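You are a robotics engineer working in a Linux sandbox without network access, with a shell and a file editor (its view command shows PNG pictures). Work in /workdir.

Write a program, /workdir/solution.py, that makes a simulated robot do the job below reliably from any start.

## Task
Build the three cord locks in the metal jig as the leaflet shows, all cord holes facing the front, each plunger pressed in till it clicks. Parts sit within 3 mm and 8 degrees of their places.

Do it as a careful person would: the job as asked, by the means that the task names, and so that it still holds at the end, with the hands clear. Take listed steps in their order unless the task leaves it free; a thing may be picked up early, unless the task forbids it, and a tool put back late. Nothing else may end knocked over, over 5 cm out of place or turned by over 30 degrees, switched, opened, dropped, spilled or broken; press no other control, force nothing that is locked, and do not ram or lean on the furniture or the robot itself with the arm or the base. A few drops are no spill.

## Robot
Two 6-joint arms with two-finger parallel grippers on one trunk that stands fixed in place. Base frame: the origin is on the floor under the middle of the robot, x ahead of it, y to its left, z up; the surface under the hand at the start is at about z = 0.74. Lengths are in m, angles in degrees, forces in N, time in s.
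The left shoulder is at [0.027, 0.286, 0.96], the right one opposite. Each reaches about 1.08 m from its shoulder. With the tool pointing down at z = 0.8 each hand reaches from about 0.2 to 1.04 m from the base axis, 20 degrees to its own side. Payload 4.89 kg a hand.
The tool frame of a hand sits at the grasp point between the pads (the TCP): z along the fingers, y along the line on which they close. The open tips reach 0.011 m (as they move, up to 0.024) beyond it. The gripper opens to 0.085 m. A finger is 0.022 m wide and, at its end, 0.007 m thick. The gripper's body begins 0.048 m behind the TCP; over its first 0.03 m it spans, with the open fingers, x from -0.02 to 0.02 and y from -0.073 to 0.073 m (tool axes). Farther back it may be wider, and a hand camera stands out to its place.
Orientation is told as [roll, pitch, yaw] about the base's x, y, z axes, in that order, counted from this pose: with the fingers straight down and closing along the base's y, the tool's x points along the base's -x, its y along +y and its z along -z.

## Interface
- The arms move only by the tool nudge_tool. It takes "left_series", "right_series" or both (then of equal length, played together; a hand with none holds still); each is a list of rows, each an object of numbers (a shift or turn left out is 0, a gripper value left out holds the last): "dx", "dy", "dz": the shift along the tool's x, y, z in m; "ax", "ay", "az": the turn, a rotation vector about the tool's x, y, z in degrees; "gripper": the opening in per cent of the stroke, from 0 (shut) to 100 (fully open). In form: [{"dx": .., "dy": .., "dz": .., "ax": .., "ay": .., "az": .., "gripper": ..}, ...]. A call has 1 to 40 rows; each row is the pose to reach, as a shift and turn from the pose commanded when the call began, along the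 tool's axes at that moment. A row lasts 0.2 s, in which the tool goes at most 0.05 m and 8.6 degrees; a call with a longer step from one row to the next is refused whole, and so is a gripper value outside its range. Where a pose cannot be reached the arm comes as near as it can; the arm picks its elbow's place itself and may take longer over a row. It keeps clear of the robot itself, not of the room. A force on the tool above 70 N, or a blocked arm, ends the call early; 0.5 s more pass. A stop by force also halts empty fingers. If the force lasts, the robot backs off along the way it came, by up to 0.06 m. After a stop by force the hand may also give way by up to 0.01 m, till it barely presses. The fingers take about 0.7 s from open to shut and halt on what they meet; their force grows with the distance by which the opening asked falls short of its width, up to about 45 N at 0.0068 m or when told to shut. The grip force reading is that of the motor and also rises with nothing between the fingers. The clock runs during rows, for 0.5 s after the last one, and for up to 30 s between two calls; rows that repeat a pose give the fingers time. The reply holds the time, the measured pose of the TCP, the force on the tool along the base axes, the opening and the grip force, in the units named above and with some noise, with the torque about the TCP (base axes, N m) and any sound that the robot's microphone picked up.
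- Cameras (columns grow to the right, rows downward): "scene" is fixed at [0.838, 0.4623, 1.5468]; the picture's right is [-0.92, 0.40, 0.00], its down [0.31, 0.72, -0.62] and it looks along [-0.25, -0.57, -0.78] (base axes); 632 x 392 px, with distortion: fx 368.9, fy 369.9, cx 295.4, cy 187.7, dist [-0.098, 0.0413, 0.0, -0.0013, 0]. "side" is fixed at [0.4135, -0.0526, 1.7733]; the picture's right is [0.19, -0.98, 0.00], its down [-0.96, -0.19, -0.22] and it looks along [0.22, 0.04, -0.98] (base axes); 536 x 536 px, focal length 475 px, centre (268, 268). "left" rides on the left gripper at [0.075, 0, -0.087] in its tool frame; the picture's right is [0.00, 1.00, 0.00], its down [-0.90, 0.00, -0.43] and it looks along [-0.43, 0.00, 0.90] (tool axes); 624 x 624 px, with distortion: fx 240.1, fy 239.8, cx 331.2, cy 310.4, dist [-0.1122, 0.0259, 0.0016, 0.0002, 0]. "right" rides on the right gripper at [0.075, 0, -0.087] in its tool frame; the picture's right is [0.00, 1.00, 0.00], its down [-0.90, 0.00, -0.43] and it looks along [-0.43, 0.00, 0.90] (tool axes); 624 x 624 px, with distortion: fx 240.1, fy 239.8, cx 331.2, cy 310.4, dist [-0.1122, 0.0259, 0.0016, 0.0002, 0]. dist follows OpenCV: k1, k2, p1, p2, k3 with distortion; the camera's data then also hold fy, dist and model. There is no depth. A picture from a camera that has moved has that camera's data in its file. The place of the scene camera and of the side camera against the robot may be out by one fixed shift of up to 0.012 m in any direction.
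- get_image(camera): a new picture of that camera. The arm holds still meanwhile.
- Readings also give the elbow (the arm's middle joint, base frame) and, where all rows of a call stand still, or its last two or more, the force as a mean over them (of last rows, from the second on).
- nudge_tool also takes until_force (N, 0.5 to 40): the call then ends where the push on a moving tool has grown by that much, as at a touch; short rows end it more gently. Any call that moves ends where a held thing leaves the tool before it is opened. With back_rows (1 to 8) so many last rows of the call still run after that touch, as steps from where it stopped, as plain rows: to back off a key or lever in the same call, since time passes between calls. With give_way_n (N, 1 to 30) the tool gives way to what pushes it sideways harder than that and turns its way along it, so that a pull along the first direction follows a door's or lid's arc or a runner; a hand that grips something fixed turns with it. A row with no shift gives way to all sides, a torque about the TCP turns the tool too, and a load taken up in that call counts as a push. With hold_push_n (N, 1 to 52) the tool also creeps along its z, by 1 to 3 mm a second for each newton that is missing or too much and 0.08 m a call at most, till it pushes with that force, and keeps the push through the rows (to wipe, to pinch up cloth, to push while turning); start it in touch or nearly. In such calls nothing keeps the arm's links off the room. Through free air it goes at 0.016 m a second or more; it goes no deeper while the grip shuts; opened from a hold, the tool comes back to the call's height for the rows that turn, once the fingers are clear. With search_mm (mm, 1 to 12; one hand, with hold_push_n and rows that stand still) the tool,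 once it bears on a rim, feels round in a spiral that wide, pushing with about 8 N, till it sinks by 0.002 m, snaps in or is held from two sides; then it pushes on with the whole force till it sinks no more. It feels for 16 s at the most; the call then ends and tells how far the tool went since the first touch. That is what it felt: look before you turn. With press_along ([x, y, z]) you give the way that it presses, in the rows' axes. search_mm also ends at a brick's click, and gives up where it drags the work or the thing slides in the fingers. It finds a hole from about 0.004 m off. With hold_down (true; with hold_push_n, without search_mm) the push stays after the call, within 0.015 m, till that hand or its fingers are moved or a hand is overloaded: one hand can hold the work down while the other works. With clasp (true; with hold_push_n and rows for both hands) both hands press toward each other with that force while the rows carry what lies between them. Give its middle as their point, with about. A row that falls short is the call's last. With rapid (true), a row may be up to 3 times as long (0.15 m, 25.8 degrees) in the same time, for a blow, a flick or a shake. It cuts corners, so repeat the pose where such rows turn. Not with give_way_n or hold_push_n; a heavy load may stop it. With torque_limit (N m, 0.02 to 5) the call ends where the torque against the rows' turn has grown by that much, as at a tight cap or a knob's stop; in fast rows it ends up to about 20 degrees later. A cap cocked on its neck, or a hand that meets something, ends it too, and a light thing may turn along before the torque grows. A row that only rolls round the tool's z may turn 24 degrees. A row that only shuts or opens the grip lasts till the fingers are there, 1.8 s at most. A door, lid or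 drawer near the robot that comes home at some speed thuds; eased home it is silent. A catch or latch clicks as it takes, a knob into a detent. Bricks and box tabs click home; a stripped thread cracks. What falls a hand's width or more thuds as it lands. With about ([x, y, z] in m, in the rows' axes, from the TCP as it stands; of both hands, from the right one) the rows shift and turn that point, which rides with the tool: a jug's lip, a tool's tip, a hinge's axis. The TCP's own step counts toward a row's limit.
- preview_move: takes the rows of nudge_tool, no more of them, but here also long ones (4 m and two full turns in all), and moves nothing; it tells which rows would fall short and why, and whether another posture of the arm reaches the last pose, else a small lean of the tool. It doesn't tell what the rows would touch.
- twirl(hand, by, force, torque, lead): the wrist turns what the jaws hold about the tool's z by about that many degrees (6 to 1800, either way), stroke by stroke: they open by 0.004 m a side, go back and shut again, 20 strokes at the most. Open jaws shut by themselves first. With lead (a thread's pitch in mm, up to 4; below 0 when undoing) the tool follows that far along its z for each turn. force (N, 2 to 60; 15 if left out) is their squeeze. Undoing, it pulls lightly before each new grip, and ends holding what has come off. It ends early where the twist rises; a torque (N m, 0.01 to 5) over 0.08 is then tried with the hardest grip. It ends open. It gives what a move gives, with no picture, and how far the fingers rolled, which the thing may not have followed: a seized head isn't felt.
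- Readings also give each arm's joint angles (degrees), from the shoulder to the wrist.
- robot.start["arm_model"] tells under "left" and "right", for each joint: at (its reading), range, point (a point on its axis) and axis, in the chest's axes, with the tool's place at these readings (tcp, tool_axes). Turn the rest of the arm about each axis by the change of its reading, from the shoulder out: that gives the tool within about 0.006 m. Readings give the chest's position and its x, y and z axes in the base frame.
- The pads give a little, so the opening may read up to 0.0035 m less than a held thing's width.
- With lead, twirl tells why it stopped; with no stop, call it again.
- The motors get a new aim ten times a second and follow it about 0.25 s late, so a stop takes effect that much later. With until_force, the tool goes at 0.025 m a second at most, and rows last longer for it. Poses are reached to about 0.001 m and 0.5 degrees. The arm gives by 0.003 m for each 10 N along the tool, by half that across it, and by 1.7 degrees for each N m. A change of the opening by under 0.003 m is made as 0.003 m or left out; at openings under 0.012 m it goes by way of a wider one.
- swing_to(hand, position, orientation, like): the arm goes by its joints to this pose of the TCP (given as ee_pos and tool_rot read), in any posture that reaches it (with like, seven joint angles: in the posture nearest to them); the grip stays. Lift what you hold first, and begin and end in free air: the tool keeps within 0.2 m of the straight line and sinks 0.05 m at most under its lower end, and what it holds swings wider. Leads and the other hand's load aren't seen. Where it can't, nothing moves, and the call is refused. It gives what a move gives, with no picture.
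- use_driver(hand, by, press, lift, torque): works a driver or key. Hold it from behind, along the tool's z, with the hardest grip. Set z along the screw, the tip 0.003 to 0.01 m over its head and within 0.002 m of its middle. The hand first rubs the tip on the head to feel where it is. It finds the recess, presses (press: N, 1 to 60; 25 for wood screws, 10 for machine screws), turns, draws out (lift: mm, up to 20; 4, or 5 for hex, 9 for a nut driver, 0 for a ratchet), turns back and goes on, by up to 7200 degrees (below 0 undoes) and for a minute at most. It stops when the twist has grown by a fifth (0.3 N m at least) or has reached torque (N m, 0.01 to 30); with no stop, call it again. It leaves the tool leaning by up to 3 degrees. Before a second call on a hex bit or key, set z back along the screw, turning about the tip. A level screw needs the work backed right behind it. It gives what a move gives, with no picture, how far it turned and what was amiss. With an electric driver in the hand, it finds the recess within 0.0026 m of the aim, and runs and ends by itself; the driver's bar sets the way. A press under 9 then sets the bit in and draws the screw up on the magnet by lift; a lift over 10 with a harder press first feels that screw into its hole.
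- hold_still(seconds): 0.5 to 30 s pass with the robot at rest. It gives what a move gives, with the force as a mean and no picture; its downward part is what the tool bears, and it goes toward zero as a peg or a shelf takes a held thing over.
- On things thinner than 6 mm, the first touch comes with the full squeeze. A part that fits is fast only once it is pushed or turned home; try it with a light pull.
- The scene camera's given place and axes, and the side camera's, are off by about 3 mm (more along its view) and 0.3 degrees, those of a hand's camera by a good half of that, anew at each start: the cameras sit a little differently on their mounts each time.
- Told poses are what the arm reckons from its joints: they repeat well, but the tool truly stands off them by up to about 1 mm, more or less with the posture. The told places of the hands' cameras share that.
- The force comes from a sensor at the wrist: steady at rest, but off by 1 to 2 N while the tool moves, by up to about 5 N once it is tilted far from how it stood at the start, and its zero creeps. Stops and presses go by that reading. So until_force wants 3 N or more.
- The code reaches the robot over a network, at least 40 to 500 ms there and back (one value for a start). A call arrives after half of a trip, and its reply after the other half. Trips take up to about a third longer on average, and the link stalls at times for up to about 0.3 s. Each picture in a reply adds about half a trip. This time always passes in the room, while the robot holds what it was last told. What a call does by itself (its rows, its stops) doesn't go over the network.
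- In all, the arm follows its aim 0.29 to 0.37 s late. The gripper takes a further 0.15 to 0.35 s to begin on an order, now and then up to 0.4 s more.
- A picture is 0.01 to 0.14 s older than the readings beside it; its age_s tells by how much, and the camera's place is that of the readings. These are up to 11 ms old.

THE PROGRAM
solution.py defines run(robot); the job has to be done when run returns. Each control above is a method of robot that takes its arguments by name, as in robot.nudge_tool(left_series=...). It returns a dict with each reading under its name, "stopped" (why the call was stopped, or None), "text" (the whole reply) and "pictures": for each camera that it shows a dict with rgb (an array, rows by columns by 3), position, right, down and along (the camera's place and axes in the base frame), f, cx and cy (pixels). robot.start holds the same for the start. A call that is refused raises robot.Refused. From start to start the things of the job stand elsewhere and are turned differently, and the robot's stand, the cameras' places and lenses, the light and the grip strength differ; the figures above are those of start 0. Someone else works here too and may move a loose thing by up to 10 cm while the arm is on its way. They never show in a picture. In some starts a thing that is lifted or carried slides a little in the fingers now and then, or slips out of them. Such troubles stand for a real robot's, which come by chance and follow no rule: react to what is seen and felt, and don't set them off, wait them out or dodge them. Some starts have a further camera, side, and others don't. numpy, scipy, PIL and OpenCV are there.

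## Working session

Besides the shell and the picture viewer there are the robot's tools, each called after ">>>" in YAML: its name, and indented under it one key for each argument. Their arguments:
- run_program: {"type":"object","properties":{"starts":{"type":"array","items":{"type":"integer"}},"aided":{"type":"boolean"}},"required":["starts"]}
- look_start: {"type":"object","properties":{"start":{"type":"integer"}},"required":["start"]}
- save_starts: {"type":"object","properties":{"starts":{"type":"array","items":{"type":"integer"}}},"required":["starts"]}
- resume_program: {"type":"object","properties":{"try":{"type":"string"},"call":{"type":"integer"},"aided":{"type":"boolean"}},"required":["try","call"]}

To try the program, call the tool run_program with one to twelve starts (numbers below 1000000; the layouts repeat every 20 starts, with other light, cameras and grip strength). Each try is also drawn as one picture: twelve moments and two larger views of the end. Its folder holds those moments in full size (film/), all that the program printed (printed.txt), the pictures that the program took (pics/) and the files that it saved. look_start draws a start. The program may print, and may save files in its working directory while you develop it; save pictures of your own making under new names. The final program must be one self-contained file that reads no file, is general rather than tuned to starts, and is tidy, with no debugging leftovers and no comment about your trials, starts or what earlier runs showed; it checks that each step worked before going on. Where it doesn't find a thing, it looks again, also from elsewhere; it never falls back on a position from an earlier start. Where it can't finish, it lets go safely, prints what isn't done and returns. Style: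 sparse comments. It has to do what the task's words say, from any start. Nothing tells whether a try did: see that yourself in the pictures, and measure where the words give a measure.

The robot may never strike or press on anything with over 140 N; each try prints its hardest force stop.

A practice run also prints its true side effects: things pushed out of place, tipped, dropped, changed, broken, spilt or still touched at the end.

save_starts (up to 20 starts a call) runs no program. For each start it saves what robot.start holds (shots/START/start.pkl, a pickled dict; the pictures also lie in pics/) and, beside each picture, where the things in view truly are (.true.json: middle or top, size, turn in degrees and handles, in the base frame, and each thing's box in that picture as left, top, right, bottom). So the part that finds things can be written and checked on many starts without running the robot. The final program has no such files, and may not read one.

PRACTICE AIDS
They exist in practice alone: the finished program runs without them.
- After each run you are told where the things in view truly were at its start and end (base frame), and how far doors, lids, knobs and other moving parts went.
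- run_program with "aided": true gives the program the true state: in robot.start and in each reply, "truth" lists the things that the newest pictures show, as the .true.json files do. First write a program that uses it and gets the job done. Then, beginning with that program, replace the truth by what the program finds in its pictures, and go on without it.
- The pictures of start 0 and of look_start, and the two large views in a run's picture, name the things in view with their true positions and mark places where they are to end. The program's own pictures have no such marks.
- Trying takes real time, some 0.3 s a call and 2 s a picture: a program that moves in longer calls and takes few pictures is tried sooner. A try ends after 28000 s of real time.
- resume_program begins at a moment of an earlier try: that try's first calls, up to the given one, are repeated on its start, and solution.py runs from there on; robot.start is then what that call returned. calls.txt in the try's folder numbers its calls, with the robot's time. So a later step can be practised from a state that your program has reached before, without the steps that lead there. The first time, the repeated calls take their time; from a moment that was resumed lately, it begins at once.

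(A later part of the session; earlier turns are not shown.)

```bash
cd /workdir && cat src/50_scene.py src/60_arm.py
```

```text
# ---------------------------------------------------------------- the scene

BLOCK_HEIGHT, RECESS_DEPTH, CLUTTER_HEIGHT, SPRING_MIDDLE = 12 * MM, 4 * MM, 32 * MM, 7 * MM
LEAFLET_LEAN = np.radians(25)
CELL = 2.5 * MM


def disc(radius):
    return cv2.getStructuringElement(cv2.MORPH_ELLIPSE, (2 * round(radius / CELL) + 1,) * 2)


def grow(mask, radius):
    return cv2.dilate(np.uint8(mask), disc(radius)) > 0


def shrink(mask, radius):
    return ~grow(~mask, radius)


def peaks(score, least, most):
    """Cells of the highest few tops, at least 2 cm apart."""
    score, found = score.copy(), []
    while score.max() > least and len(found) < most:
        at = np.unravel_index(score.argmax(), score.shape)
        found.append(at)
        cv2.circle(score, (int(at[1]), int(at[0])), round(0.02 / CELL), 0, -1)
    return found


class Scene:
    """What stands on the table: heights to keep clear of, and the loose parts."""

    def __init__(self, views, jig, earlier=None):
        self.jig, self.first_views = jig, earlier.first_views if earlier else views
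        self.table = jig.origin[2] - JIG_HEIGHT
        self.grid = plane(jig.place([0, 0, -JIG_HEIGHT]), 0.52, CELL)[60:-40]
        local = jig.local(self.grid)
        table, mat, wood, lines, count = vote(views, ("table", "mat", "wood", "lines"), self.grid)
        block = vote(views, ["wood"], self.grid + BLOCK_HEIGHT * UP)[0] > 0.55
        self.block = grow(shrink(ndimage.binary_fill_holes(shrink(grow(block, 0.01), 0.01)), 0.012), 0.012)
        known = grow(self.block | (mat > 0.5), 0.012) | on_jig(local, 0.012)
        self.leaflet = self.behind_lines((lines > 0.45) & ~known & (local[..., 0] > 0.08))
        self.floor = self.table + np.maximum(self.block * BLOCK_HEIGHT, on_jig(local) * JIG_HEIGHT)
        self.open = (count >= 2) & ~grow(self.leaflet, 8 * MM) & (abs(local[..., :2]) < [0.34, 0.47]).all(-1)
        self.parts = self.find_plastic(views)
        self.parts += self.find_springs(views, known)
        clutter = (table + mat + wood < 0.3) & ~self.block & ~on_jig(local, 0.01)
        for part in self.parts:
            clutter &= np.linalg.norm((self.grid - part.centre)[..., :2], axis=-1) > 0.024
        self.gaps = [(height, self.gap_to(mask)) for height, mask in (
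            (BLOCK_HEIGHT, self.block), (JIG_HEIGHT, on_jig(local)), (CLUTTER_HEIGHT, shrink(clutter, CELL)))]
        self.leaflet_gap = self.gap_to(self.leaflet)

    @staticmethod
    def behind_lines(lines):
        """All that lies behind a long straight foot line across the table."""
        mask = np.zeros(lines.shape, np.uint8)
        for slope in np.arange(-14, 15):
            stick = cv2.line(np.zeros((29, 45), np.uint8), (0, 14 - slope), (44, 14 + slope), 1)
            mask |= cv2.morphologyEx(np.uint8(lines), cv2.MORPH_OPEN, stick, borderValue=0)
        for row in range(1, len(mask)):
            mask[row] |= ndimage.maximum_filter1d(mask[row - 1], 1 if row % 5 else 3)
        return mask > 0

    @staticmethod
    def gap_to(mask):
        return np.minimum(cv2.distanceTransform(np.uint8(~mask), cv2.DIST_L2, 5), 1000) * CELL

    def at(self, image, points):
        return sample(np.float32(image), ((points - self.grid[0, 0]) / CELL)[..., 1::-1])

    def floors(self, spot):
        """Where a part near this spot may rest: each a level, and the depth of a recess or pocket in it."""
        near = self.at(self.floor - self.table, plane(spot, 0.02, 0.005))
        floors = [(0.0, 0.0)] * int(near.min() < 1 * MM)
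        if near.max() > 14 * MM:
            at_pocket = any(np.linalg.norm((spot - self.jig.pocket(colour))[:2]) < 0.022 for colour in POCKETS)
            floors += [(JIG_HEIGHT, 0.0)] + [(JIG_HEIGHT, POCKET_DEPTH)] * at_pocket
        elif near.max() > 1 * MM:
            floors += [(BLOCK_HEIGHT, 0.0), (BLOCK_HEIGHT, RECESS_DEPTH)]
        return np.array(floors) + [self.table, 0.0]

    def find_plastic(self, views):
        votes = np.max([vote(views, POCKETS, self.grid + h * UP)[:3] for h in (0.01, 0.02, 0.03)], 0)
        parts = []
        for colour, share in zip(POCKETS, votes):
            score = (blur(share, 1.5) - 0.8 * blur(share, 10)) * self.open
            for cell in peaks(score, 0.22, 5):
                spot = self.grid[cell]
                part = match_shape(views, list(attitudes(colour, spot, self.floors(spot))), 14 * MM)
                if part and distinct(views, part) > 0.5 and not self.near(part.centre, 0.018, parts):
                    parts.append(part)
        return parts

    def find_springs(self, views, busy):
        """Patches of wire on the bare table; then, on the jig and the blocks, such as were not there at first."""
        wire, calm, count = vote(views, ("wire", "calm"), self.grid + SPRING_MIDDLE * UP)
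        share = blur(wire * count / (calm * count + 0.7), 1.2)
        bare = share - 0.8 * cv2.dilate(share, disc(0.024) - np.pad(disc(0.017), 3))
        spots = self.grid + (self.floor - self.table + SPRING_MIDDLE)[..., None] * UP
        new = blur(self.changes(views, spots), 1.2) * ramp(blur(vote(views, ["lines"], spots)[0], 1.2), 0.1, 0.4)
        springs = []
        for cell in peaks(bare * self.open, 0.25, 6) + peaks(new * self.open * busy, 0.55, 8):
            if not self.near(spots[cell], 0.014, self.parts + springs):
                springs.append(Part("spring", None, spots[cell]))
        return springs

    def changes(self, views, spots):
        """In what share of the views the ground behind each spot looks other than at first, known parts aside."""
        total, count = 0.0, 0
        for view, first in zip(views, self.first_views):
            ground = spots + (spots - view.origin) * SPRING_MIDDLE / (view.origin[2] - spots[..., 2:])
            (now, seen), (then, known) = view.locate(ground), first.locate(ground)
            ratio = (sample(blur(view.rgb, 0.8), now) + 20) / (sample(blur(first.rgb, 0.8), then) + 20)
            change = np.uint8(np.clip(128 + 200 * np.log(ratio), 0, 255))
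            change = np.float32(cv2.absdiff(change, cv2.medianBlur(change, 15)).max(-1))
            hidden = np.zeros(view.grey.shape, bool)
            for part in self.parts:
                hidden |= view.cover(np.concatenate(part.rims()))
            use = seen & known & (sample(np.float32(ndimage.binary_dilation(hidden, iterations=3)), now) < 0.5)
            total, count = total + ramp(change, 10, 30) * use, count + use
        return total / (count + 0.7)

    def near(self, spot, reach, parts=None):
        return [part for part in (self.parts if parts is None else parts)
                if np.linalg.norm((part.centre - spot)[:2]) < reach]

    def room(self, points, radii=0.0, ignore=None):
        """The gap between each ball and the nearest thing on the table."""
        height = points[..., 2] - self.table
        upright = points - np.maximum(height, 0)[..., None] * np.tan(LEAFLET_LEAN) * self.jig.axes[:, 0]
        gap = self.at(self.leaflet_gap, upright) * np.cos(LEAFLET_LEAN)
        for top, gaps in self.gaps:
            gap = np.minimum(gap, np.hypot(self.at(gaps, points), np.maximum(height - top, 0)))
        for part in self.parts:
            if part is not ignore:
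                along = (points - part.centre) @ part.axis
                across = np.linalg.norm(np.cross(points - part.centre, part.axis), axis=-1)
                gap = np.minimum(gap, np.hypot(np.maximum(abs(along) - part.half, 0), np.maximum(across - part.radius, 0)))
        return gap - radii
# ---------------------------------------------------------------- the arms

FINGER, STROKE, PAD = 24 * MM, 85 * MM, 11 * MM
EMPTY = 10 * MM
YAW_LIMIT, FULL_STRETCH = 115.0, 0.808


class Pose:
    """A hand's place: the point between the shut fingertips, the yaw, and the lean toward the camera's side."""

    def __init__(self, tip, yaw, lean=0.0, axes=None):
        self.tip, self.yaw, self.lean = np.array(tip, float), float(yaw), float(lean)
        self.axes = tool_axes([0, -lean, yaw]) if axes is None else axes

    @property
    def tcp(self):
        return self.tip - FINGER * self.axes[:, 2]

    def raised(self, by):
        return Pose(self.tip + by * UP, self.yaw, self.lean)

    def steps_to(self, other, length, angle):
        swing = np.hypot(other.yaw - self.yaw, other.lean - self.lean)
        travel = np.linalg.norm(other.tip - self.tip) + FINGER * np.radians(abs(other.lean - self.lean))
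        return int(max(travel / length, swing / angle)) + 1

    def toward(self, other, share):
        return Pose(*(a + share * (b - a) for a, b in zip((self.tip, self.yaw, self.lean), (other.tip, other.yaw, other.lean))))

    def take(self, part):
        return part.moved(self.axes.T, -self.tip @ self.axes)

    def give(self, held):
        return held.moved(self.axes, self.tip)

    def bringing(self, point, target):
        """The same attitude, with this point of the hand at the target."""
        return Pose(target - self.axes @ point, self.yaw, self.lean)


def hand_balls(opening):
    """The gripper and its camera as balls (x, y, z, radius) about the fingertips."""
    gap = opening / MM / 2
    side = [(x, gap + 3.5, z, 4.5) for x in (-7.5, 0, 7.5) for z in (-4, -12, -20)]
    side += [(-5, gap + 11, -32, 10), (5, gap + 11, -32, 10), (0, gap + 17, -47, 15), (0, 50, -72, 23), (0, 50, -95, 23)]
    middle = [(0, 0, -95, 25), (0, 0, -125, 42), (0, 0, -165, 42), (0, 0, -210, 45), (0, 0, -266, 60), (80, 0, -122, 22)]
    return np.array(side + [(x, -y, z, r) for x, y, z, r in side] + middle) * MM


class Arm:
    def __init__(self, robot, side):
        self.robot, self.side, self.sign = robot, side, 1 if side == "left" else -1
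        model = robot.start["arm_model"][side]
        self.base = robot.start["chest position"] + np.array(model["point"][0]) @ robot.start["chest axes"]
        self.mount, self.white, self.jig = np.zeros(6), None, None
        self.held, self.clicked = None, False
        self.read(robot.start)

    def read(self, reply, asked=None):
        """Takes in the readings, and reckons the commanded pose, round which they scatter."""
        rpy = reply[self.side + "_tool_rot"]
        axes = tool_axes(rpy)
        self.pose = self.aim = Pose(reply[self.side + "_ee_pos"] + FINGER * axes[:, 2], rpy[2], -rpy[1], axes)
        if asked and not reply["stopped"] and asked.steps_to(self.pose, 2 * MM, 1.5) == 1:
            self.aim = asked.toward(self.pose, 0.3)
            self.aim.axes = asked.axes @ turn(0.3 * Rotation.from_matrix(asked.axes.T @ axes).as_rotvec())
        self.width = reply[self.side + "_width"]

    def wrist(self, pose):
        """Where the forearm ends."""
        joint = pose.tip - 0.266 * pose.axes[:, 2]
        span = (joint - self.base)[:2]
        outward = heading(bearing(span) + self.sign * np.degrees(np.arcsin(min(1, 0.134 / np.linalg.norm(span)))))
        across = np.cross(UP, outward)
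        return joint - 0.1 * unit(np.cross(pose.axes[:, 2], across)) + self.sign * 0.134 * across

    def stretch(self, pose):
        return np.linalg.norm(self.wrist(pose) - self.base)

    def reaches(self, pose):
        return abs(pose.yaw) <= YAW_LIMIT and 0.25 < self.stretch(pose) < FULL_STRETCH

    def route(self, start, goal):
        """The corners and the poses of a way that bends toward the shoulder where it would be out of reach."""
        middle = start.toward(goal, 0.5)
        limit = max(FULL_STRETCH, self.stretch(start), self.stretch(goal)) + 1 * MM
        for bend in np.arange(0, 0.2, 0.02):
            corners = [start, self.drawn_in(middle, bend), goal] if bend else [start, goal]
            way = [a.toward(b, share) for a, b in zip(corners, corners[1:])
                   for share in np.linspace(0, 1, a.steps_to(b, 8 * MM, 5.0) + 1)]
            if max(map(self.stretch, way)) < limit:
                break
        return corners, way

    def drawn_in(self, pose, by):
        return Pose(pose.tip + by * unit((self.base - pose.tip) * [1, 1, 0]), pose.yaw, pose.lean)

    def balls(self, poses, opening):
        """The hand, the wrist and a held part in these poses, as middles and radii of balls."""
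        balls = hand_balls(opening)
        if self.held:
            balls = np.r_[balls, np.pad(np.concatenate(self.held.rims(6)), ((0, 0), (0, 1)))]
        points = np.array([np.r_[pose.tip + balls[:, :3] @ pose.axes.T, [self.wrist(pose)]] for pose in poses])
        return points, np.r_[balls[:, 3], 0.05]

    def room(self, scene, poses, opening, ignore=None):
        return scene.room(*self.balls(poses, opening), ignore).min()

    def play(self, poses, opening=None, **options):
        rows = []
        for pose in poses:
            shift = (pose.tcp - self.aim.tcp) @ self.aim.axes
            swing = Rotation.from_matrix(self.aim.axes.T @ pose.axes).as_rotvec(degrees=True)
            rows.append(dict(zip(("dx", "dy", "dz", "ax", "ay", "az"), map(float, np.r_[shift, swing]))))
            if opening is not None:
                rows[-1]["gripper"] = float(100 * min(opening / STROKE, 1))
        try:
            reply = self.robot.nudge_tool(**{self.side + "_series": rows}, **options)
        except self.robot.Refused as refusal:
            raise Trouble(f"the {self.side} arm refused a move ({refusal})") from None
        self.read(reply, poses[-1])
        self.clicked |= any(sound in str(reply.get("heard")) for sound in ("snap", "click"))
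        if self.held and ("left the tool" in str(reply["stopped"]) or self.width < EMPTY):
            name, self.held = self.held.name, None
            raise Trouble(f"the {name} slipped out of the fingers")
        return reply

    def follow(self, *goals, opening=None, within=8 * MM):
        """Eases through the goals in free air."""
        path, last = [], self.aim
        for goal in goals:
            count = last.steps_to(goal, 0.018 if self.held else 0.028, 5.2)
            shares = np.arange(1, count + 1) / count
            path += [last.toward(goal, s * s * (3 - 2 * s)) for s in shares] + [goal]
            last = goal
        for first in range(0, len(path), 40):
            if self.play(path[first:first + 40], opening)["stopped"]:
                raise Trouble(f"the {self.side} arm was stopped on its way")
        if np.linalg.norm(self.pose.tip - last.tip) > within:
            raise Trouble(f"the {self.side} arm fell short")

    def rise(self, by):
        self.follow(self.aim.raised(by), within=by)

    def feel_down(self, goal, force=5.0, step=2 * MM):
        """Goes to the goal till the tool touches; gives the reply."""
        start, count = self.aim, min(self.aim.steps_to(goal, step, 2.0), 39)
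        return self.play([start.toward(goal, (k + 1) / count) for k in range(count)] + [goal], until_force=force)

    def grip(self, opening):
        self.play([self.aim] * 3, opening)

    def picture(self):
        return self.robot.get_image(camera=self.side)["pictures"][self.side]

    def look(self):
        return View(self.picture(), self.mount, self.white, self.jig)
```

```bash
cd /workdir && cat src/70_hands.py src/80_job.py
```

```text
# ---------------------------------------------------------------- moving parts about

GRIP_DEPTH = {"barrel": 14 * MM, "plunger": 10 * MM, "spring": 7 * MM}
GRIP_OPENING = {"barrel": 0.0, "plunger": 0.0, "spring": 8.5 * MM}
TURN_GRIP = {"barrel": 8 * MM, "plunger": 4.5 * MM, "spring": 3 * MM}
PLAY = 16 * MM
ASIDE = [0, -2.5, 2.5, -5, 5, -7.5, 7.5]
# Stances for close pictures: cost, lean, and how far the fingertips are past the spot.
OBLIQUE = [(0, 35, 0.03), (15, 20, 0.0), (30, 35, -0.03), (35, 0, -0.03), (50, 20, -0.06)]
OVERHEAD = [(0, 0, 0.075), (40, -20, 0.035), (60, 0, 0.045)]


def crowding(room):
    """A cost, in degrees of yaw, for passing close to things."""
    return 40 * max(0.0, 1 - room / (9 * MM)) + 400 * max(0.0, 1 - room / (3 * MM))


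def top_grasps(part):
    """Upright hands on the part, each with a cost and the width that it grips; best with the cord hole in view."""
    if abs(part.axis[2]) > 0.98:
        tip = part.centre + (part.half - GRIP_DEPTH[part.kind]) * UP
        best = 0.0 if part.hole is None else wrap(bearing(part.hole), 180)
        for yaw in best + np.arange(-210, 211, 6):
            off = 0.0 if part.hole is None else abs(wrap(yaw - best, 180))
            for aside in ASIDE if part.kind == "spring" else [0]:
                yield off + 0.1 * abs(yaw) + 8 * abs(aside), Pose(tip + aside * MM * heading(yaw), yaw), 2 * part.radius
        return
    middle = part.centre + 6 * MM * part.axis * (part.kind == "plunger")
    deepest = max(middle[2] - 8 * MM, part.lowest + 2.5 * MM)
    for rise, aside in product([0, 2] if part.kind == "spring" else [0, 4, 7.5, 10.5], ASIDE):
        cost = rise ** 2 + 8 * abs(aside)
        for yaw in bearing(part.axis) + np.arange(-180, 181, 180):
            tip = np.r_[middle[:2], deepest + rise * MM] + aside * MM * heading(yaw)
            yield cost + 0.1 * abs(yaw), Pose(tip, yaw), 2 * part.radius
        if abs(part.axis[2]) < 0.2 and rise < 8:
            for yaw, skew in product(bearing(part.axis) + np.arange(-270, 271, 180), (0, -10, 10)):
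                tip = np.r_[part.centre[:2], deepest + rise * MM] + aside * MM * heading(yaw)
                yield cost + 60 + 3 * abs(skew), Pose(tip, yaw + skew), 2 * part.half


def turning_grasps(part):
    """Leaning hands from which a turn stands a lying part up or lays an inverted one down.

    The hand leans less toward its camera than away from it.
    """
    if part.tilt > 170:
        ways = [(UP, -heading(yaw), yaw, 90.0, part.shape[0, 0]) for yaw in range(-180, 180, 15)]
    else:
        ends = [end for end in [part.axis, -part.axis][:1 + (part.kind == "spring")] if -0.15 < end[2] < 0.999]
        ways = [(end, unit(UP - end[2] * end), bearing(-end), np.degrees(np.arccos(end[2])), part.radius) for end in ends]
    for end, side, yaw, swing, radius in ways:
        corner = part.centre + (part.half - TURN_GRIP[part.kind]) * end - (radius - 2 * MM) * side
        for way in (1, -1):
            pose = Pose(corner, wrap(yaw + 90 - 90 * way), way * swing / 2 - 7)
            pose.tip += PAD * np.sign(pose.axes[:, 0] @ side) * pose.axes[:, 0]
            yield 0.1 * abs(pose.yaw), pose, 2 * radius


def resting_lean(held):
    """The hand's lean at which the held part comes to stand, or else to lie."""
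    rests = {0: 0, LYING_TILT[held.kind]: 8, 180: 0 if held.kind == "spring" else 16}

    def cost(lean):
        tilt = Pose(np.zeros(3), 0, lean).give(held).tilt
        return min(abs(tilt - rest) + extra for rest, extra in rests.items()) + 0.05 * abs(lean)
    return min(range(-57, 47), key=cost)


class Hands:
    """Both arms over the table: looking, picking up and putting down."""

    def __init__(self, robot):
        self.arms = [Arm(robot, "left"), Arm(robot, "right")]
        self.arm, self.scene, self.misses = self.arms[1], None, []

    def use(self, arm):
        if arm is not self.arm:
            self.park()
            self.arm = arm

    def park(self):
        self.travel(Pose([0.45, 0.45 * self.arm.sign, TABLE + 0.24], 0), STROKE)

    def travel(self, goal, opening=None):
        """Goes over to the goal, as low as the things on the way allow; over all loose parts if the way is long."""
        arm = self.arm
        start, widest = arm.pose, max(arm.width, opening or 0)
        lowest = min(start.tip[2], goal.tip[2])
        if level_gap(start.tip, goal.tip) > 0.06:
            points, radii = arm.balls([start, goal], widest)
            hanging = np.array([[start.tip[2]], [goal.tip[2]]]) - points[..., 2] + radii
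            lowest = max(lowest, TABLE + 0.04 + hanging.max())
        for level in lowest + np.arange(0, 0.25, 0.008):
            corners, way = arm.route(*(pose.raised(max(0, level - pose.tip[2])) for pose in (start, goal)))
            if self.scene is None or arm.room(self.scene, way, widest) > 7.5 * MM:
                break
        if level - start.tip[2] > 1 * MM and opening is not None and abs(opening - arm.width) > 3 * MM:
            arm.rise(level - start.tip[2])
        corners = [pose for pose in corners if all(pose.steps_to(end, 2.5 * MM, 1.0) > 1 for end in (arm.pose, goal))]
        arm.follow(*corners, goal, opening=opening)

    def set_up(self):
        """Finds the jig and calibrates each hand's camera on it."""
        for arm in self.arms:
            self.use(arm)
            for x, y, yaw in ((0.54, 0.1, 0), (0.62, 0.0, 0), (0.5, 0.22, -15), (0.48, -0.1, 10), (0.62, 0.25, 0)):
                self.travel(Pose([x, y * arm.sign, TABLE + 0.2], yaw * arm.sign, 15), STROKE)
                view = arm.look()
                score, jig = spot_jig(view)
                if score > 0.55 and self.calibrate(view, jig):
                    break
            else:
                raise Trouble("the jig was not found")

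    def calibrate(self, first, jig):
        arm, views = self.arm, [first]
        jig, _, agreement = calibrate(views, jig)
        if agreement < 0.6:
            return False
        for ahead, height, yaw, lean in ((0.0, 0.09, 0, 0), (0.03, 0.05, 65, 0), (0.01, 0.05, 0, 25),
                                         (0.02, 0.05, 0, -12), (0.03, 0.05, -65, 0)):
            yaw = jig.yaw + yaw * arm.sign
            pose = Pose(jig.origin + ahead * heading(yaw) + height * UP, yaw, lean)
            while not arm.reaches(pose):
                pose = arm.drawn_in(pose, 0.01)
            self.travel(pose)
            views.append(arm.look())
        jig, mount, agreement = calibrate(views, jig)
        if agreement > 0.7:
            arm.jig, arm.mount, arm.white = jig, mount, table_colour(views, jig)
        return agreement > 0.7

    def survey(self, shift=0.0):
        """Looks over the whole work area with both cameras."""
        views = {arm: [] for arm in self.arms}
        for arm in sorted(self.arms, key=lambda arm: arm is not self.arm):
            self.use(arm)
            for x, y, lean in ((-0.08, -0.03, 0), (0.07, 0.03, 20), (0.07, 0.17, 20), (0.07, 0.32, 20), (-0.06, 0.33, 0), (-0.08, 0.17, 0)):
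                spot = arm.jig.place([x - abs(shift), (y + shift) * arm.sign, 0.125])
                self.travel(Pose(spot, arm.jig.yaw, lean), STROKE)
                views[arm].append(arm.look())
        self.scene = Scene(sum(views.values(), []), self.arm.jig, self.scene)

    def vantage(self, spot, yaw=0.0, above=False):
        """A list with a close picture of the spot, a low one from about that side or one from above; or empty."""
        arm, options = self.arm, []
        for cost, lean, ahead in OVERHEAD if above else OBLIQUE:
            for swing in range(-105, 106, 15) if above else range(-30, 31, 15):
                for height in np.arange(0.03, 0.13, 0.01):
                    pose = Pose(spot + ahead * heading(yaw + swing) + height * UP, yaw + swing, lean)
                    if arm.reaches(pose.raised(0.02)) and arm.room(self.scene, [pose], STROKE) > 12 * MM:
                        options.append((cost + height / MM + abs(swing) * (0.4 if above else 1.5), pose))
                        break
        if not options:
            return []
        self.travel(min(options, key=lambda option: option[0])[1], STROKE)
        return [arm.look()]

    def examine(self, rough, views=None):
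        """The part near that place as close pictures show it, or None; the scene is brought up to date."""
        if views is None and rough.kind == "spring":
            views = self.vantage(rough.centre) + self.vantage(rough.centre, above=True)
        elif views is None:
            side = 1 if self.arm.pose.yaw > 0 else -1
            views = [view for yaw in (55, 0, -55) for view in self.vantage(rough.centre, yaw * side)]
        lift = self.arm.jig.origin[2] - self.scene.jig.origin[2]
        part = identify(views, rough, self.scene.floors(rough.centre) + [lift, 0.0])
        self.scene.parts = [part] * bool(part) + [p for p in self.scene.parts if p is not rough]
        return part, views

    def choose(self, part, grasps, least=0.0):
        """The best grasp that the working arm reaches, as pose and opening; or None."""
        options = []
        for cost, pose, width in grasps:
            cost += 300 * sum(abs(wrap(pose.yaw - miss.yaw, 180)) < 15 and np.linalg.norm(pose.tip - miss.tip) < 6 * MM
                              for miss in self.misses)
            if self.arm.reaches(pose) and self.arm.reaches(pose.raised(0.04)):
                shut = self.arm.room(self.scene, [pose], width, part)
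                for play, extra in ((PLAY, 0), (PLAY / 2, 12)):
                    room = min(shut, self.arm.room(self.scene, [pose, pose.raised(0.02)], width + play, part))
                    if room > least:
                        options.append((cost + extra + crowding(room), (pose, width + play)))
        return min(options, key=lambda option: option[0])[1] if options else None

    def approach(self, part, grasps, least=-3 * MM):
        """Brings the open hand over the best grasp, and gives that."""
        grasp = self.choose(part, grasps, least)
        if grasp is None:
            raise Trouble(f"the fingers have no room at the {part.name}")
        over = grasp[0].raised(0.03)
        while self.arm.room(self.scene, [over], STROKE) < 9 * MM and over.tip[2] < TABLE + 0.15:
            over = over.raised(0.005)
        self.misses.append(grasp[0])
        self.travel(over, STROKE)
        return grasp

    def pick(self, part, views, grasps, least=-3 * MM):
        """Takes the part after a last look."""
        arm = self.arm
        planned, _ = self.approach(part, grasps(part), least)
        seen, _ = self.examine(part, views + [arm.look()])
        if not seen or seen.kind != part.kind or abs(seen.tilt - part.tilt) > 30:
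            raise Trouble(f"the {part.name} is no longer as it was")
        self.misses.pop()
        alike = [g for g in grasps(seen) if abs(g[1].yaw - planned.yaw) < 25 and abs(g[1].lean - planned.lean) < 25]
        pose, opening = self.choose(seen, alike, least - 2 * MM) or (None, None)
        if pose is None:
            raise Trouble(f"the fingers have no room at the {part.name}")
        self.misses.append(pose)
        arm.follow(pose.raised(arm.aim.tip[2] - pose.tip[2]))
        self.grasp(seen, pose, opening)

    def grasp(self, part, pose, opening):
        """Goes down from above the pose and shuts the fingers on the part."""
        arm = self.arm
        arm.grip(opening)
        if arm.feel_down(pose, 6.0, 3 * MM)["stopped"]:
            raise Trouble(f"the fingers met something at the {part.name}")
        arm.grip(GRIP_OPENING[part.kind])
        if not EMPTY < arm.width < opening - PLAY / 2 + 3 * MM:
            raise Trouble(f"the fingers did not close on the {part.name}")
        self.misses.pop()
        self.scene.parts = [other for other in self.scene.parts if other is not part]
        arm.held = arm.pose.take(part)
        arm.held.centre[1] = 0.0

    def release(self):
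        arm = self.arm
        part, arm.held = arm.pose.give(arm.held), None
        arm.grip(arm.width + 10 * MM)
        self.scene.parts.insert(0, part)
        arm.rise(0.03)
        return part

    def put_down(self, suits=lambda part: True):
        """Sets the held part on a free spot in front of the jig."""
        arm, scene, lean = self.arm, self.scene, resting_lean(self.arm.held)
        spots = plane(arm.jig.place([-0.16, 0, -JIG_HEIGHT]), 0.24, 0.02)[7:-7].reshape(-1, 3)
        free = scene.room(spots)
        cost = np.linalg.norm(spots - arm.pose.tip, axis=1) - 6 * np.minimum(free, 0.07)
        for spot in spots[np.argsort(cost)[:120]]:
            for yaw in sorted(range(-90, 91, 30), key=lambda yaw: abs(yaw - arm.pose.yaw) + abs(yaw)):
                pose = Pose(spot, yaw, lean).bringing(arm.held.centre, spot)
                pose = pose.raised(spot[2] - min(pose.give(arm.held).lowest, pose.tip[2] - PAD * abs(pose.axes[2, 0])))
                if (arm.reaches(pose) and arm.reaches(pose.raised(0.05))
                        and arm.room(scene, [pose], arm.width + PLAY) > 12 * MM and suits(pose.give(arm.held))):
                    arm.rise(0.015)
                    self.travel(pose.raised(0.012))
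                    arm.feel_down(pose.raised(-3 * MM), 4.0, 1.5 * MM)
                    return self.release()
        raise Trouble("no free spot on the table")

    def clear_away(self, part, level):
        """Brings a part that cannot be made out where it is to the bare table; wide fingers sweep in at that level."""
        grasps = [(cost, pose.raised(level - pose.tip[2]), width + 12 * MM) for cost, pose, width in top_grasps(part)]
        self.grasp(part, *self.approach(part, grasps, 0.0))
        self.arm.rise(0.025)
        return self.put_down()
# ---------------------------------------------------------------- the job

BARREL_LENGTH = 33 * MM
MIDDLE_LEVEL = {"barrel": 16.5 * MM, "spring": 11 * MM, "plunger": 33 * MM}
MOUTH_LEVEL = {"barrel": POCKET_DEPTH, "spring": BARREL_LENGTH, "plunger": BARREL_LENGTH}
SHOWS_FROM = {"barrel": 13 * MM, "spring": BARREL_LENGTH, "plunger": 42 * MM}
WAY_IN = {"barrel": POCKET_DEPTH, "spring": 7 * MM, "plunger": 15 * MM}
STEPS = [(kind, colour) for kind in ("barrel", "spring", "plunger") for colour in POCKETS]
SURVEY_SHIFTS = [0.0, 0.0, 0.0, 0.04, -0.04, 0.0, 0.07, -0.07]


class Job(Hands):
    def __init__(self, robot):
        super().__init__(robot)
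        self.done, self.clicked = [], {}
        self.up_to_date = self.stray_spring = False
        self.seats = {colour: np.array([0, y, -POCKET_DEPTH]) for colour, y in POCKETS.items()}

    def seat(self, colour):
        """The middle of that barrel's foot in its pocket."""
        return self.arm.jig.place(self.seats[colour])

    def built(self, kind, colour):
        seat = self.seat(colour)
        return Part(kind, colour, seat + MIDDLE_LEVEL[kind] * UP, brim=seat[2] + SHOWS_FROM[kind])

    def loose(self):
        seats = [self.seat(colour) for _, colour in self.done]
        return [part for part in self.scene.parts if all(np.linalg.norm((part.centre - seat)[:2]) > 0.012 for seat in seats)]

    def note_built(self):
        self.scene.parts = self.loose() + [self.built(*step) for step in self.done]

    def take_arm_for(self, spot, stay=False):
        if not (stay and self.arm.reaches(Pose(spot + 0.08 * UP, 0))):
            self.use(min(self.arms, key=lambda arm: max(np.linalg.norm(arm.base - spot), 0.78) - 0.001 * (arm is self.arm)))

    def find(self, kind, colour):
        """A loose part of that sort as seen from close by, with the pictures."""
        def doubt(part):
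            return part.kind != kind, sum(np.linalg.norm(miss.tip - part.centre) < 0.015 for miss in self.misses)

        colour = None if kind == "spring" else colour
        for rough in sorted((part for part in self.loose() if part.colour == colour), key=doubt):
            self.take_arm_for(rough.centre)
            if kind == "spring" and among_labels(self.arm.jig.local(rough.centre)):
                rough = self.clear_away(rough, self.arm.jig.origin[2] + 3 * MM)
            part, views = self.examine(rough)
            if part and part.kind == kind:
                return part, views
        raise Trouble(f"no loose {colour or 'steel'} {kind} was found")

    def stand_up(self, part, views):
        """Turns the part toward upright, or first carries it to where there is room for that."""
        if self.choose(part, turning_grasps(part), 4 * MM):
            self.pick(part, views, turning_grasps, 2 * MM)
            self.put_down()
        else:
            self.pick(part, views, top_grasps)
            self.put_down(lambda part: part.standing or self.choose(part, turning_grasps(part), 10 * MM))

    def upright_at(self, foot):
        """The pose that stands the held part on that point with its cord hole to the front."""
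        held = self.arm.held
        return Pose(foot, self.arm.jig.yaw - askew(held)).bringing(held.foot, foot)

    def line_up(self, foot):
        """Hovers there till a picture shows the part sitting in the fingers as reckoned."""
        arm = self.arm
        arm.rise(0.015)
        self.travel(self.upright_at(foot))
        for _ in range(4):
            seen = in_hand(arm.look(), arm.pose, arm.held)
            if seen is None:
                break
            arm.held = seen
            if arm.aim.steps_to(self.upright_at(foot), 1.5 * MM, 4.0) == 1:
                return True
            arm.follow(self.upright_at(foot))
        return False

    def fetch(self, kind, colour, foot):
        """Ends with the part upright in a hand, its foot at that point of the jig and its cord hole to the front."""
        for _ in range(8):
            part, views = self.find(kind, colour)
            if not part.standing or kind == "spring" and part.lowest > self.scene.table + 6 * MM:
                self.stand_up(part, views)
                continue
            self.pick(part, views, top_grasps)
            arm, other = sorted(self.arms, key=lambda arm: arm is not self.arm)
            if not arm.reaches(Pose(arm.jig.place(foot) + 0.04 * UP, 0)):
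                self.put_down(lambda part: np.linalg.norm(other.base - part.centre) < np.linalg.norm(arm.base - part.centre))
            elif abs(askew(arm.held)) > 45 or not self.line_up(arm.jig.place(foot)):
                self.put_down()
            else:
                return
        raise Trouble(f"the {part.name} could not be taken the right way round")

    def insert(self, mouth, depth):
        """Lowers the held part into an opening till it touches; where it lands on the rim, it lifts and tries nearby."""
        arm = self.arm
        for spot in [mouth] * 2 + [mouth + 1.8 * MM * heading(yaw) for yaw in (0, 180, 60, 240, 120, 300)]:
            arm.follow(self.upright_at(spot + 5 * MM * UP))
            arm.feel_down(self.upright_at(spot - (depth + 3 * MM) * UP), 5.0, 1.5 * MM)
            if mouth[2] - arm.pose.give(arm.held).foot[2] > depth / 2:
                return
            arm.rise(6 * MM)
        raise Trouble(f"the {arm.held.name} did not go in")

    def press_again(self, colour):
        """Presses on the plunger's head with shut fingers."""
        arm = self.arm
        head = Pose(self.seat(colour) + (MIDDLE_LEVEL["plunger"] + 15 * MM) * UP, arm.pose.yaw)
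        arm.grip(0.0)
        arm.follow(head.raised(0.01))
        for force in (25.0, 40.0):
            if not arm.clicked:
                arm.feel_down(head.raised(-0.025), force, 1 * MM)
        arm.rise(0.025)

    def install(self, kind, colour):
        mouth = self.seats[colour] + MOUTH_LEVEL[kind] * UP
        self.fetch(kind, colour, mouth + 8 * MM * UP)
        arm = self.arm
        arm.clicked = False
        self.insert(arm.jig.place(mouth), WAY_IN[kind])
        if kind == "plunger":
            arm.feel_down(arm.pose.raised(-0.02), 20.0, 1 * MM)
            self.clicked[colour] = arm.clicked
        self.release()
        if kind == "plunger" and not arm.clicked:
            self.press_again(colour)
            self.clicked[colour] = arm.clicked

    def inspect(self, kind, colour):
        """The barrel in that pocket, if close pictures show it and this part of its lock in their places."""
        self.take_arm_for(self.seat(colour), stay=True)
        spot = self.seat(colour) + 0.02 * UP
        views = self.vantage(spot) + self.vantage(spot, above=True)
        if len(views) < 2:
            raise Trouble(f"there is no clear view of the {colour} pocket")
        barrel = confirm(views, self.built("barrel", colour), 0.05 * MM if kind == "plunger" else 3 * MM)
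        if barrel is None:
            return None
        pocket = np.array([0, POCKETS[colour]])
        self.seats[colour][:2] = pocket + np.clip(self.arm.jig.local(barrel.centre)[:2] - pocket, -1 * MM, 1 * MM)
        if kind == "spring":
            if not coil_in_bore(views[1], barrel):
                views[1:] = self.vantage(spot, -np.copysign(60, self.arm.pose.yaw), above=True)
            return barrel if any(coil_in_bore(view, barrel) for view in views[1:]) else None
        if kind == "plunger":
            there = confirm(views, self.built(kind, colour), 3 * MM) and hollow(views[1:], barrel) < 0.15
        else:
            there = hollow(views, barrel) > 0.25
        barrel, clarity = find_hole(views[:1], barrel, 1 * MM)
        return barrel if there and clarity > 1.4 else None

    def in_place(self, kind, colour):
        """Whether that part is where it belongs; a barrel that sits askew is turned to the front, with what is in it."""
        for tolerance in (3.5, 4.0, 5.0, 6.0):
            barrel = self.inspect(kind, colour)
            if barrel is None:
                break
            if kind == "spring" or abs(wrap(bearing(barrel.hole) - self.arm.jig.yaw, 180)) < tolerance:
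                return True
            self.grasp(barrel, *self.approach(barrel, top_grasps(barrel)))
            self.arm.follow(self.upright_at(barrel.foot + 1.5 * MM * UP))
            self.arm.feel_down(self.upright_at(barrel.foot - 2 * MM * UP), 4.0, 1 * MM)
            self.release()
        return False

    def fell_in(self, kind, colour):
        """Whether a part is in place after a mishap; a plunger that was never pressed goes back to the table."""
        if kind != "plunger" or colour in self.clicked:
            return self.in_place(kind, colour)
        if self.inspect(kind, colour) or all(part.colour != colour for part in self.loose()):
            self.clear_away(self.built(kind, colour), self.seat(colour)[2] + BARREL_LENGTH + 2.5 * MM)
        return False

    def let_go(self):
        """Frees the working hand; what it holds goes onto the table."""
        arm = self.arm
        if arm.held:
            arm.rise(0.02)
            self.put_down()
        else:
            arm.grip(arm.width + 10 * MM)
            arm.rise(0.03)

    def work_on(self, kind, colour):
        """Tries a step till it is seen to be done; after a mishap it looks the table over, also from other places."""
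        for attempt, shift in enumerate(SURVEY_SHIFTS):
            try:
                if not self.up_to_date:
                    self.let_go()
                    self.survey(shift)
                    self.note_built()
                if not ((attempt or kind == "spring" and self.stray_spring) and self.fell_in(kind, colour)):
                    self.install(kind, colour)
                    if not self.in_place(kind, colour):
                        raise Trouble("it does not sit right")
                self.up_to_date = True
                return kind != "plunger" or self.clicked[colour]
            except Trouble as trouble:
                self.up_to_date = False
                self.stray_spring |= kind == "spring"
                print(f"At the {colour} lock's {kind}, {trouble}.")
        return False

    def build(self):
        self.set_up()
        for index, (kind, colour) in enumerate(STEPS):
            if all(step in self.done for step in STEPS[:index] if step[1] == colour) and self.work_on(kind, colour):
                self.done.append((kind, colour))
                self.note_built()

    def withdraw(self):
        for _ in range(3):
            try:
                self.let_go()
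                return self.park()
            except Trouble as trouble:
                print(f"While withdrawing, {trouble}.")


def run(robot):
    job = Job(robot)
    try:
        job.build()
    except Trouble as trouble:
        print(f"Stopping: {trouble}.")
    finally:
        job.withdraw()
        left = [f"{kind} of the {colour} lock" for kind, colour in STEPS if (kind, colour) not in job.done]
        print("Not done: " + ", ".join(left) + "." if left else "All three cord locks are built.")
```

```bash
cd /workdir && cat dev/ed.py dev/build.py dev/hook.py dev/fault.py dev/fault2.py; ls runs | tail -8; awk 'length>120{print FILENAME": "FNR": "length}' src/*.py
```

```text
import glob
def sub(n,a,b,count=1):
    f=glob.glob(f'/workdir/src/{n}*.py')[0] if len(str(n))<=2 else n
    s=open(f).read(); assert s.count(a)>=1,(f,a); assert count!=1 or s.count(a)==1,('many',f,a); open(f,'w').write(s.replace(a,b))
def between(n,a,b,new):
    """replace from the start of a up to (not including) b; b=None: to the end"""
    f=glob.glob(f'/workdir/src/{n}*.py')[0]; s=open(f).read(); i=s.index(a); j=len(s) if b is None else s.index(b,i+1); open(f,'w').write(s[:i]+new+s[j:])
import glob, sys, types
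def source(extra=()):
    return '\n\n'.join(open(f).read().rstrip('\n')+'\n' for f in sorted(glob.glob('/workdir/src/*.py'))+list(extra))
def module():
    m=types.ModuleType('S'); open('/tmp/S.py','w').write(source()); exec(compile(source(),'/tmp/S.py','exec'),m.__dict__); sys.modules['S']=m; return m
if __name__=='__main__':
    open('/workdir/solution.py','w').write(source(sys.argv[1:]))
# ======== practice only
import pickle, inspect as _inspect
_N = [0]; _T = [None]
def _where():
    return [f.function for f in _inspect.stack()[2:9] if f.function not in ("<listcomp>", "look", "picture")]
def _picture(self):
    o = self.robot.get_image(camera=self.side)
    p = o["pictures"][self.side]; _T[0] = o.get("truth"); _N[0] += 1
    w = _where()
    d = dict(p); d["rgb"] = cv2.imencode(".png", p["rgb"])[1]
    h = self.held
    d.update(tip=self.pose.tip, axes=self.pose.axes, yaw=self.pose.yaw, lean=self.pose.lean, width=self.width, side=self.side, truth=_T[0], where=w, mount=self.mount, white=self.white,
             jig=self.jig and (self.jig.origin, self.jig.yaw), held=h and (h.kind, h.colour, h.centre, h.axis, h.hole), step=_STEP[0], rough=_ROUGH[0])
    pickle.dump(d, open("p%03d.pkl" % _N[0], "wb"))
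    return p
Arm.picture = _picture
_STEP = [None]; _ROUGH = [None]
def _wrap(cls, name, before):
    f = getattr(cls, name)
    def g(self, *a, **k):
        before(self, *a, **k); return f(self, *a, **k)
    g.__name__ = name; setattr(cls, name, g)
_wrap(Job, "install", lambda s, *a: _STEP.__setitem__(0, a))
_wrap(Hands, "examine", lambda s, r, *a: _ROUGH.__setitem__(0, (r.kind, r.colour, r.centre, r.axis)))
_LOG = open("log.txt", "w")
_play = Arm.play
def _play2(self, poses, opening=None, **o):
    w = _where(); held = self.held and self.held.name
    r = self.robot.nudge_tool
    try:
        return _play(self, poses, opening, **o)
    finally:
        g = poses[-1]; R = _LAST[0]
        _LOG.write("%6.1f p%d %s %s rows%d held=%s tip %s yaw %.1f lean %.1f err %s w %.1f F %s %s %s %s\n" % (R["t"], _N[0], self.side[0], "<".join(x for x in w[:4] if x not in ("g", "_play2")), len(poses), held, np.round(self.pose.tip * 1e3, 1), self.pose.yaw, self.pose.lean,
            np.round((self.pose.tip - g.tip) * 1e3, 1), self.width * 1e3, np.round(R[self.side + "_force"], 1), o or "", (R["stopped"] or "")[:150], R.get("heard") or "")); _LOG.flush()
Arm.play = _play2
_LAST = [None]
_read = Arm.read
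def _read2(self, reply, asked=None):
    _LAST[0] = reply; _read(self, reply, asked)
Arm.read = _read2
_in_hand = in_hand
def in_hand(view, pose, held):
    r = _in_hand(view, pose, held)
    _LOG.write("INHAND %s %s\n" % (held.name, None if r is None else (np.round((r.centre - held.centre) * 1e3, 1), round(askew(held), 1), round(askew(r), 1))))
    return r
_identify = identify
def identify(views, rough, floors):
    r = _identify(views, rough, floors)
    _LOG.write("IDENT p%d %s -> %s\n" % (_N[0], rough.name, r and (r.name, np.round(r.centre * 1e3, 1), round(r.tilt), r.hole is not None and round(bearing(r.hole)))))
    return r
_inspect_ = Job.inspect
def _inspect2(self, kind, colour):
    r = _inspect_(self, kind, colour)
    _LOG.write("INSPECT p%d %s %s -> %s\n" % (_N[0], colour, kind, r and (np.round(self.arm.jig.local(r.centre) * 1e3, 1), r.hole is not None and round(wrap(bearing(r.hole) - self.arm.jig.yaw, 180), 1))))
    return r
Job.inspect = _inspect2
# ======== practice only: injected faults
_RNG = [None]; _FAULTS = [0]; _HIT = []; _P = {"barrel": 0.4, "spring": 0.6, "plunger": 0.8}
def _rng(arm):
    if _RNG[0] is None: _RNG[0] = np.random.default_rng(int(arm.robot.start["pictures"]["left"]["rgb"].sum()))
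    return _RNG[0]
_travel = Hands.travel
def _travel2(self, goal, opening=None):
    a = self.arm
    if a.held and _FAULTS[0] < 5 and "line_up" in _where()[:2] + [_inspect.stack()[1].function] and _STEP[0] not in _HIT and _rng(a).random() < _P[a.held.kind]:
        _FAULTS[0] += 1; _HIT.append(_STEP[0])
        gap = np.linalg.norm((goal.tip - a.pose.tip)[:2])
        back = max(0.0, _rng(a).uniform(-0.006, 0.03) if _rng(a).random() < 0.5 else _rng(a).uniform(0, 0.09))
        share = max(0.1, 1 - back / gap)
        stop = a.pose.toward(goal, share); stop.tip[2] = goal.tip[2] + _rng(a).uniform(0, 0.012) + min(back, 0.01)
        _travel(self, stop)
        name, a.held = a.held.name, None
        print("FAULT drop", name, np.round(a.jig.local(a.pose.tip) * 1e3), "p%d" % _N[0])
        on = (goal.tip - stop.tip) * [1, 1, 0]; on *= min(1, 0.012 / (np.linalg.norm(on) + 1e-9))
        a.play([Pose(a.pose.tip + on * k / 4, a.pose.yaw, a.pose.lean) for k in range(1, 5)], a.width + 0.012)
        a.rise(0.012)
        raise Trouble(f"the {name} slipped out of the fingers")
    return _travel(self, goal, opening)
Hands.travel = _travel2
_insert = Job.insert
def _insert2(self, mouth, depth):
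    a = self.arm
    if _rng(a).random() < 0.12:
        off = _rng(a).choice([-1, 1]) * _rng(a).uniform(1.5, 3.0) * MM
        print("FAULT offset", a.held.name, round(off * 1e3, 1), "p%d" % _N[0])
        a.held.centre[0] += off
        a.follow(self.upright_at(mouth + 8 * MM * UP))
    return _insert(self, mouth, depth)
Job.insert = _insert2
# ======== practice only: drops aimed at the labels (springs) and at the barrels' mouths (plungers)
_RNG = [None]; _HIT = []
def _rng(arm):
    if _RNG[0] is None: _RNG[0] = np.random.default_rng(int(arm.robot.start["pictures"]["left"]["rgb"].sum()))
    return _RNG[0]
_travel = Hands.travel
def _travel2(self, goal, opening=None):
    a = self.arm
    if a.held and a.held.kind != "barrel" and "line_up" in _where()[:2] + [_inspect.stack()[1].function] and _STEP[0] not in _HIT and _STEP[0][1] != "black":
        _HIT.append(_STEP[0]); g = _rng(a)
        if a.held.kind == "spring":
            stop = Pose(a.jig.place([g.uniform(-0.029, -0.02), POCKETS[_STEP[0][1]] + g.uniform(-0.02, 0.02), g.uniform(0.009, 0.02)]), g.uniform(-10, 10), g.choice([0, 25]))
        else:
            stop = Pose(goal.tip + heading(g.uniform(0, 360)) * g.uniform(0.0008, 0.005), goal.yaw + 30, g.choice([0, 6]))
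        _travel(self, stop.raised(0.02)); a.follow(stop)
        name, a.held = a.held.name, None
        print("FAULT drop", name, np.round(a.jig.local(a.pose.tip) * 1e3), "p%d" % _N[0])
        a.grip(a.width + 0.012)
        a.rise(0.012)
        raise Trouble(f"the {name} slipped out of the fingers")
    return _travel(self, goal, opening)
Hands.travel = _travel2
_insert = Job.insert
def _insert2(self, mouth, depth):
    a = self.arm; g = _rng(a)
    if a.held.kind != "spring" and g.random() < 0.5:
        off = heading(g.uniform(0, 360)) * g.uniform(1.5, 3.0) * MM
        print("FAULT offset", a.held.name, np.round(off * 1e3, 1), "p%d" % _N[0])
        mouth = mouth + off
    elif a.held.kind == "barrel":
        by = g.choice([-1, 1]) * g.uniform(5, 25)
        print("FAULT twist", a.held.name, round(by), "p%d" % _N[0])
        a.held.hole = turn(np.radians(by) * UP) @ a.held.hole
    return _insert(self, mouth, depth)
Job.insert = _insert2
_release = Hands.release; _TW = []
def _release2(self):
    a = self.arm
    if a.held.kind == "plunger" and a.held.colour == "black" and _where()[0] == "install":
        by = _rng(a).choice([-1, 1]) * _rng(a).uniform(10, 25)
        print("FAULT twist", a.held.name, round(by), "p%d" % _N[0])
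        a.follow(Pose(a.aim.tip + 1.5 * MM * UP, a.aim.yaw + by))
    return _release(self)
Hands.release = _release2
017_start140
017_start141
017_start142
017_start143
018_start144
018_start145
018_start146
018_start147
src/40_parts.py: 43: 128
src/45_measure.py: 22: 121
src/45_measure.py: 58: 121
src/45_measure.py: 88: 127
src/45_measure.py: 160: 127
src/50_scene.py: 139: 123
src/60_arm.py: 28: 128
src/60_arm.py: 45: 121
src/60_arm.py: 46: 121
src/70_hands.py: 50: 122
src/70_hands.py: 138: 140
src/80_job.py: 29: 125
src/80_job.py: 36: 124
src/80_job.py: 92: 125
src/80_job.py: 100: 121
src/80_job.py: 159: 121
```

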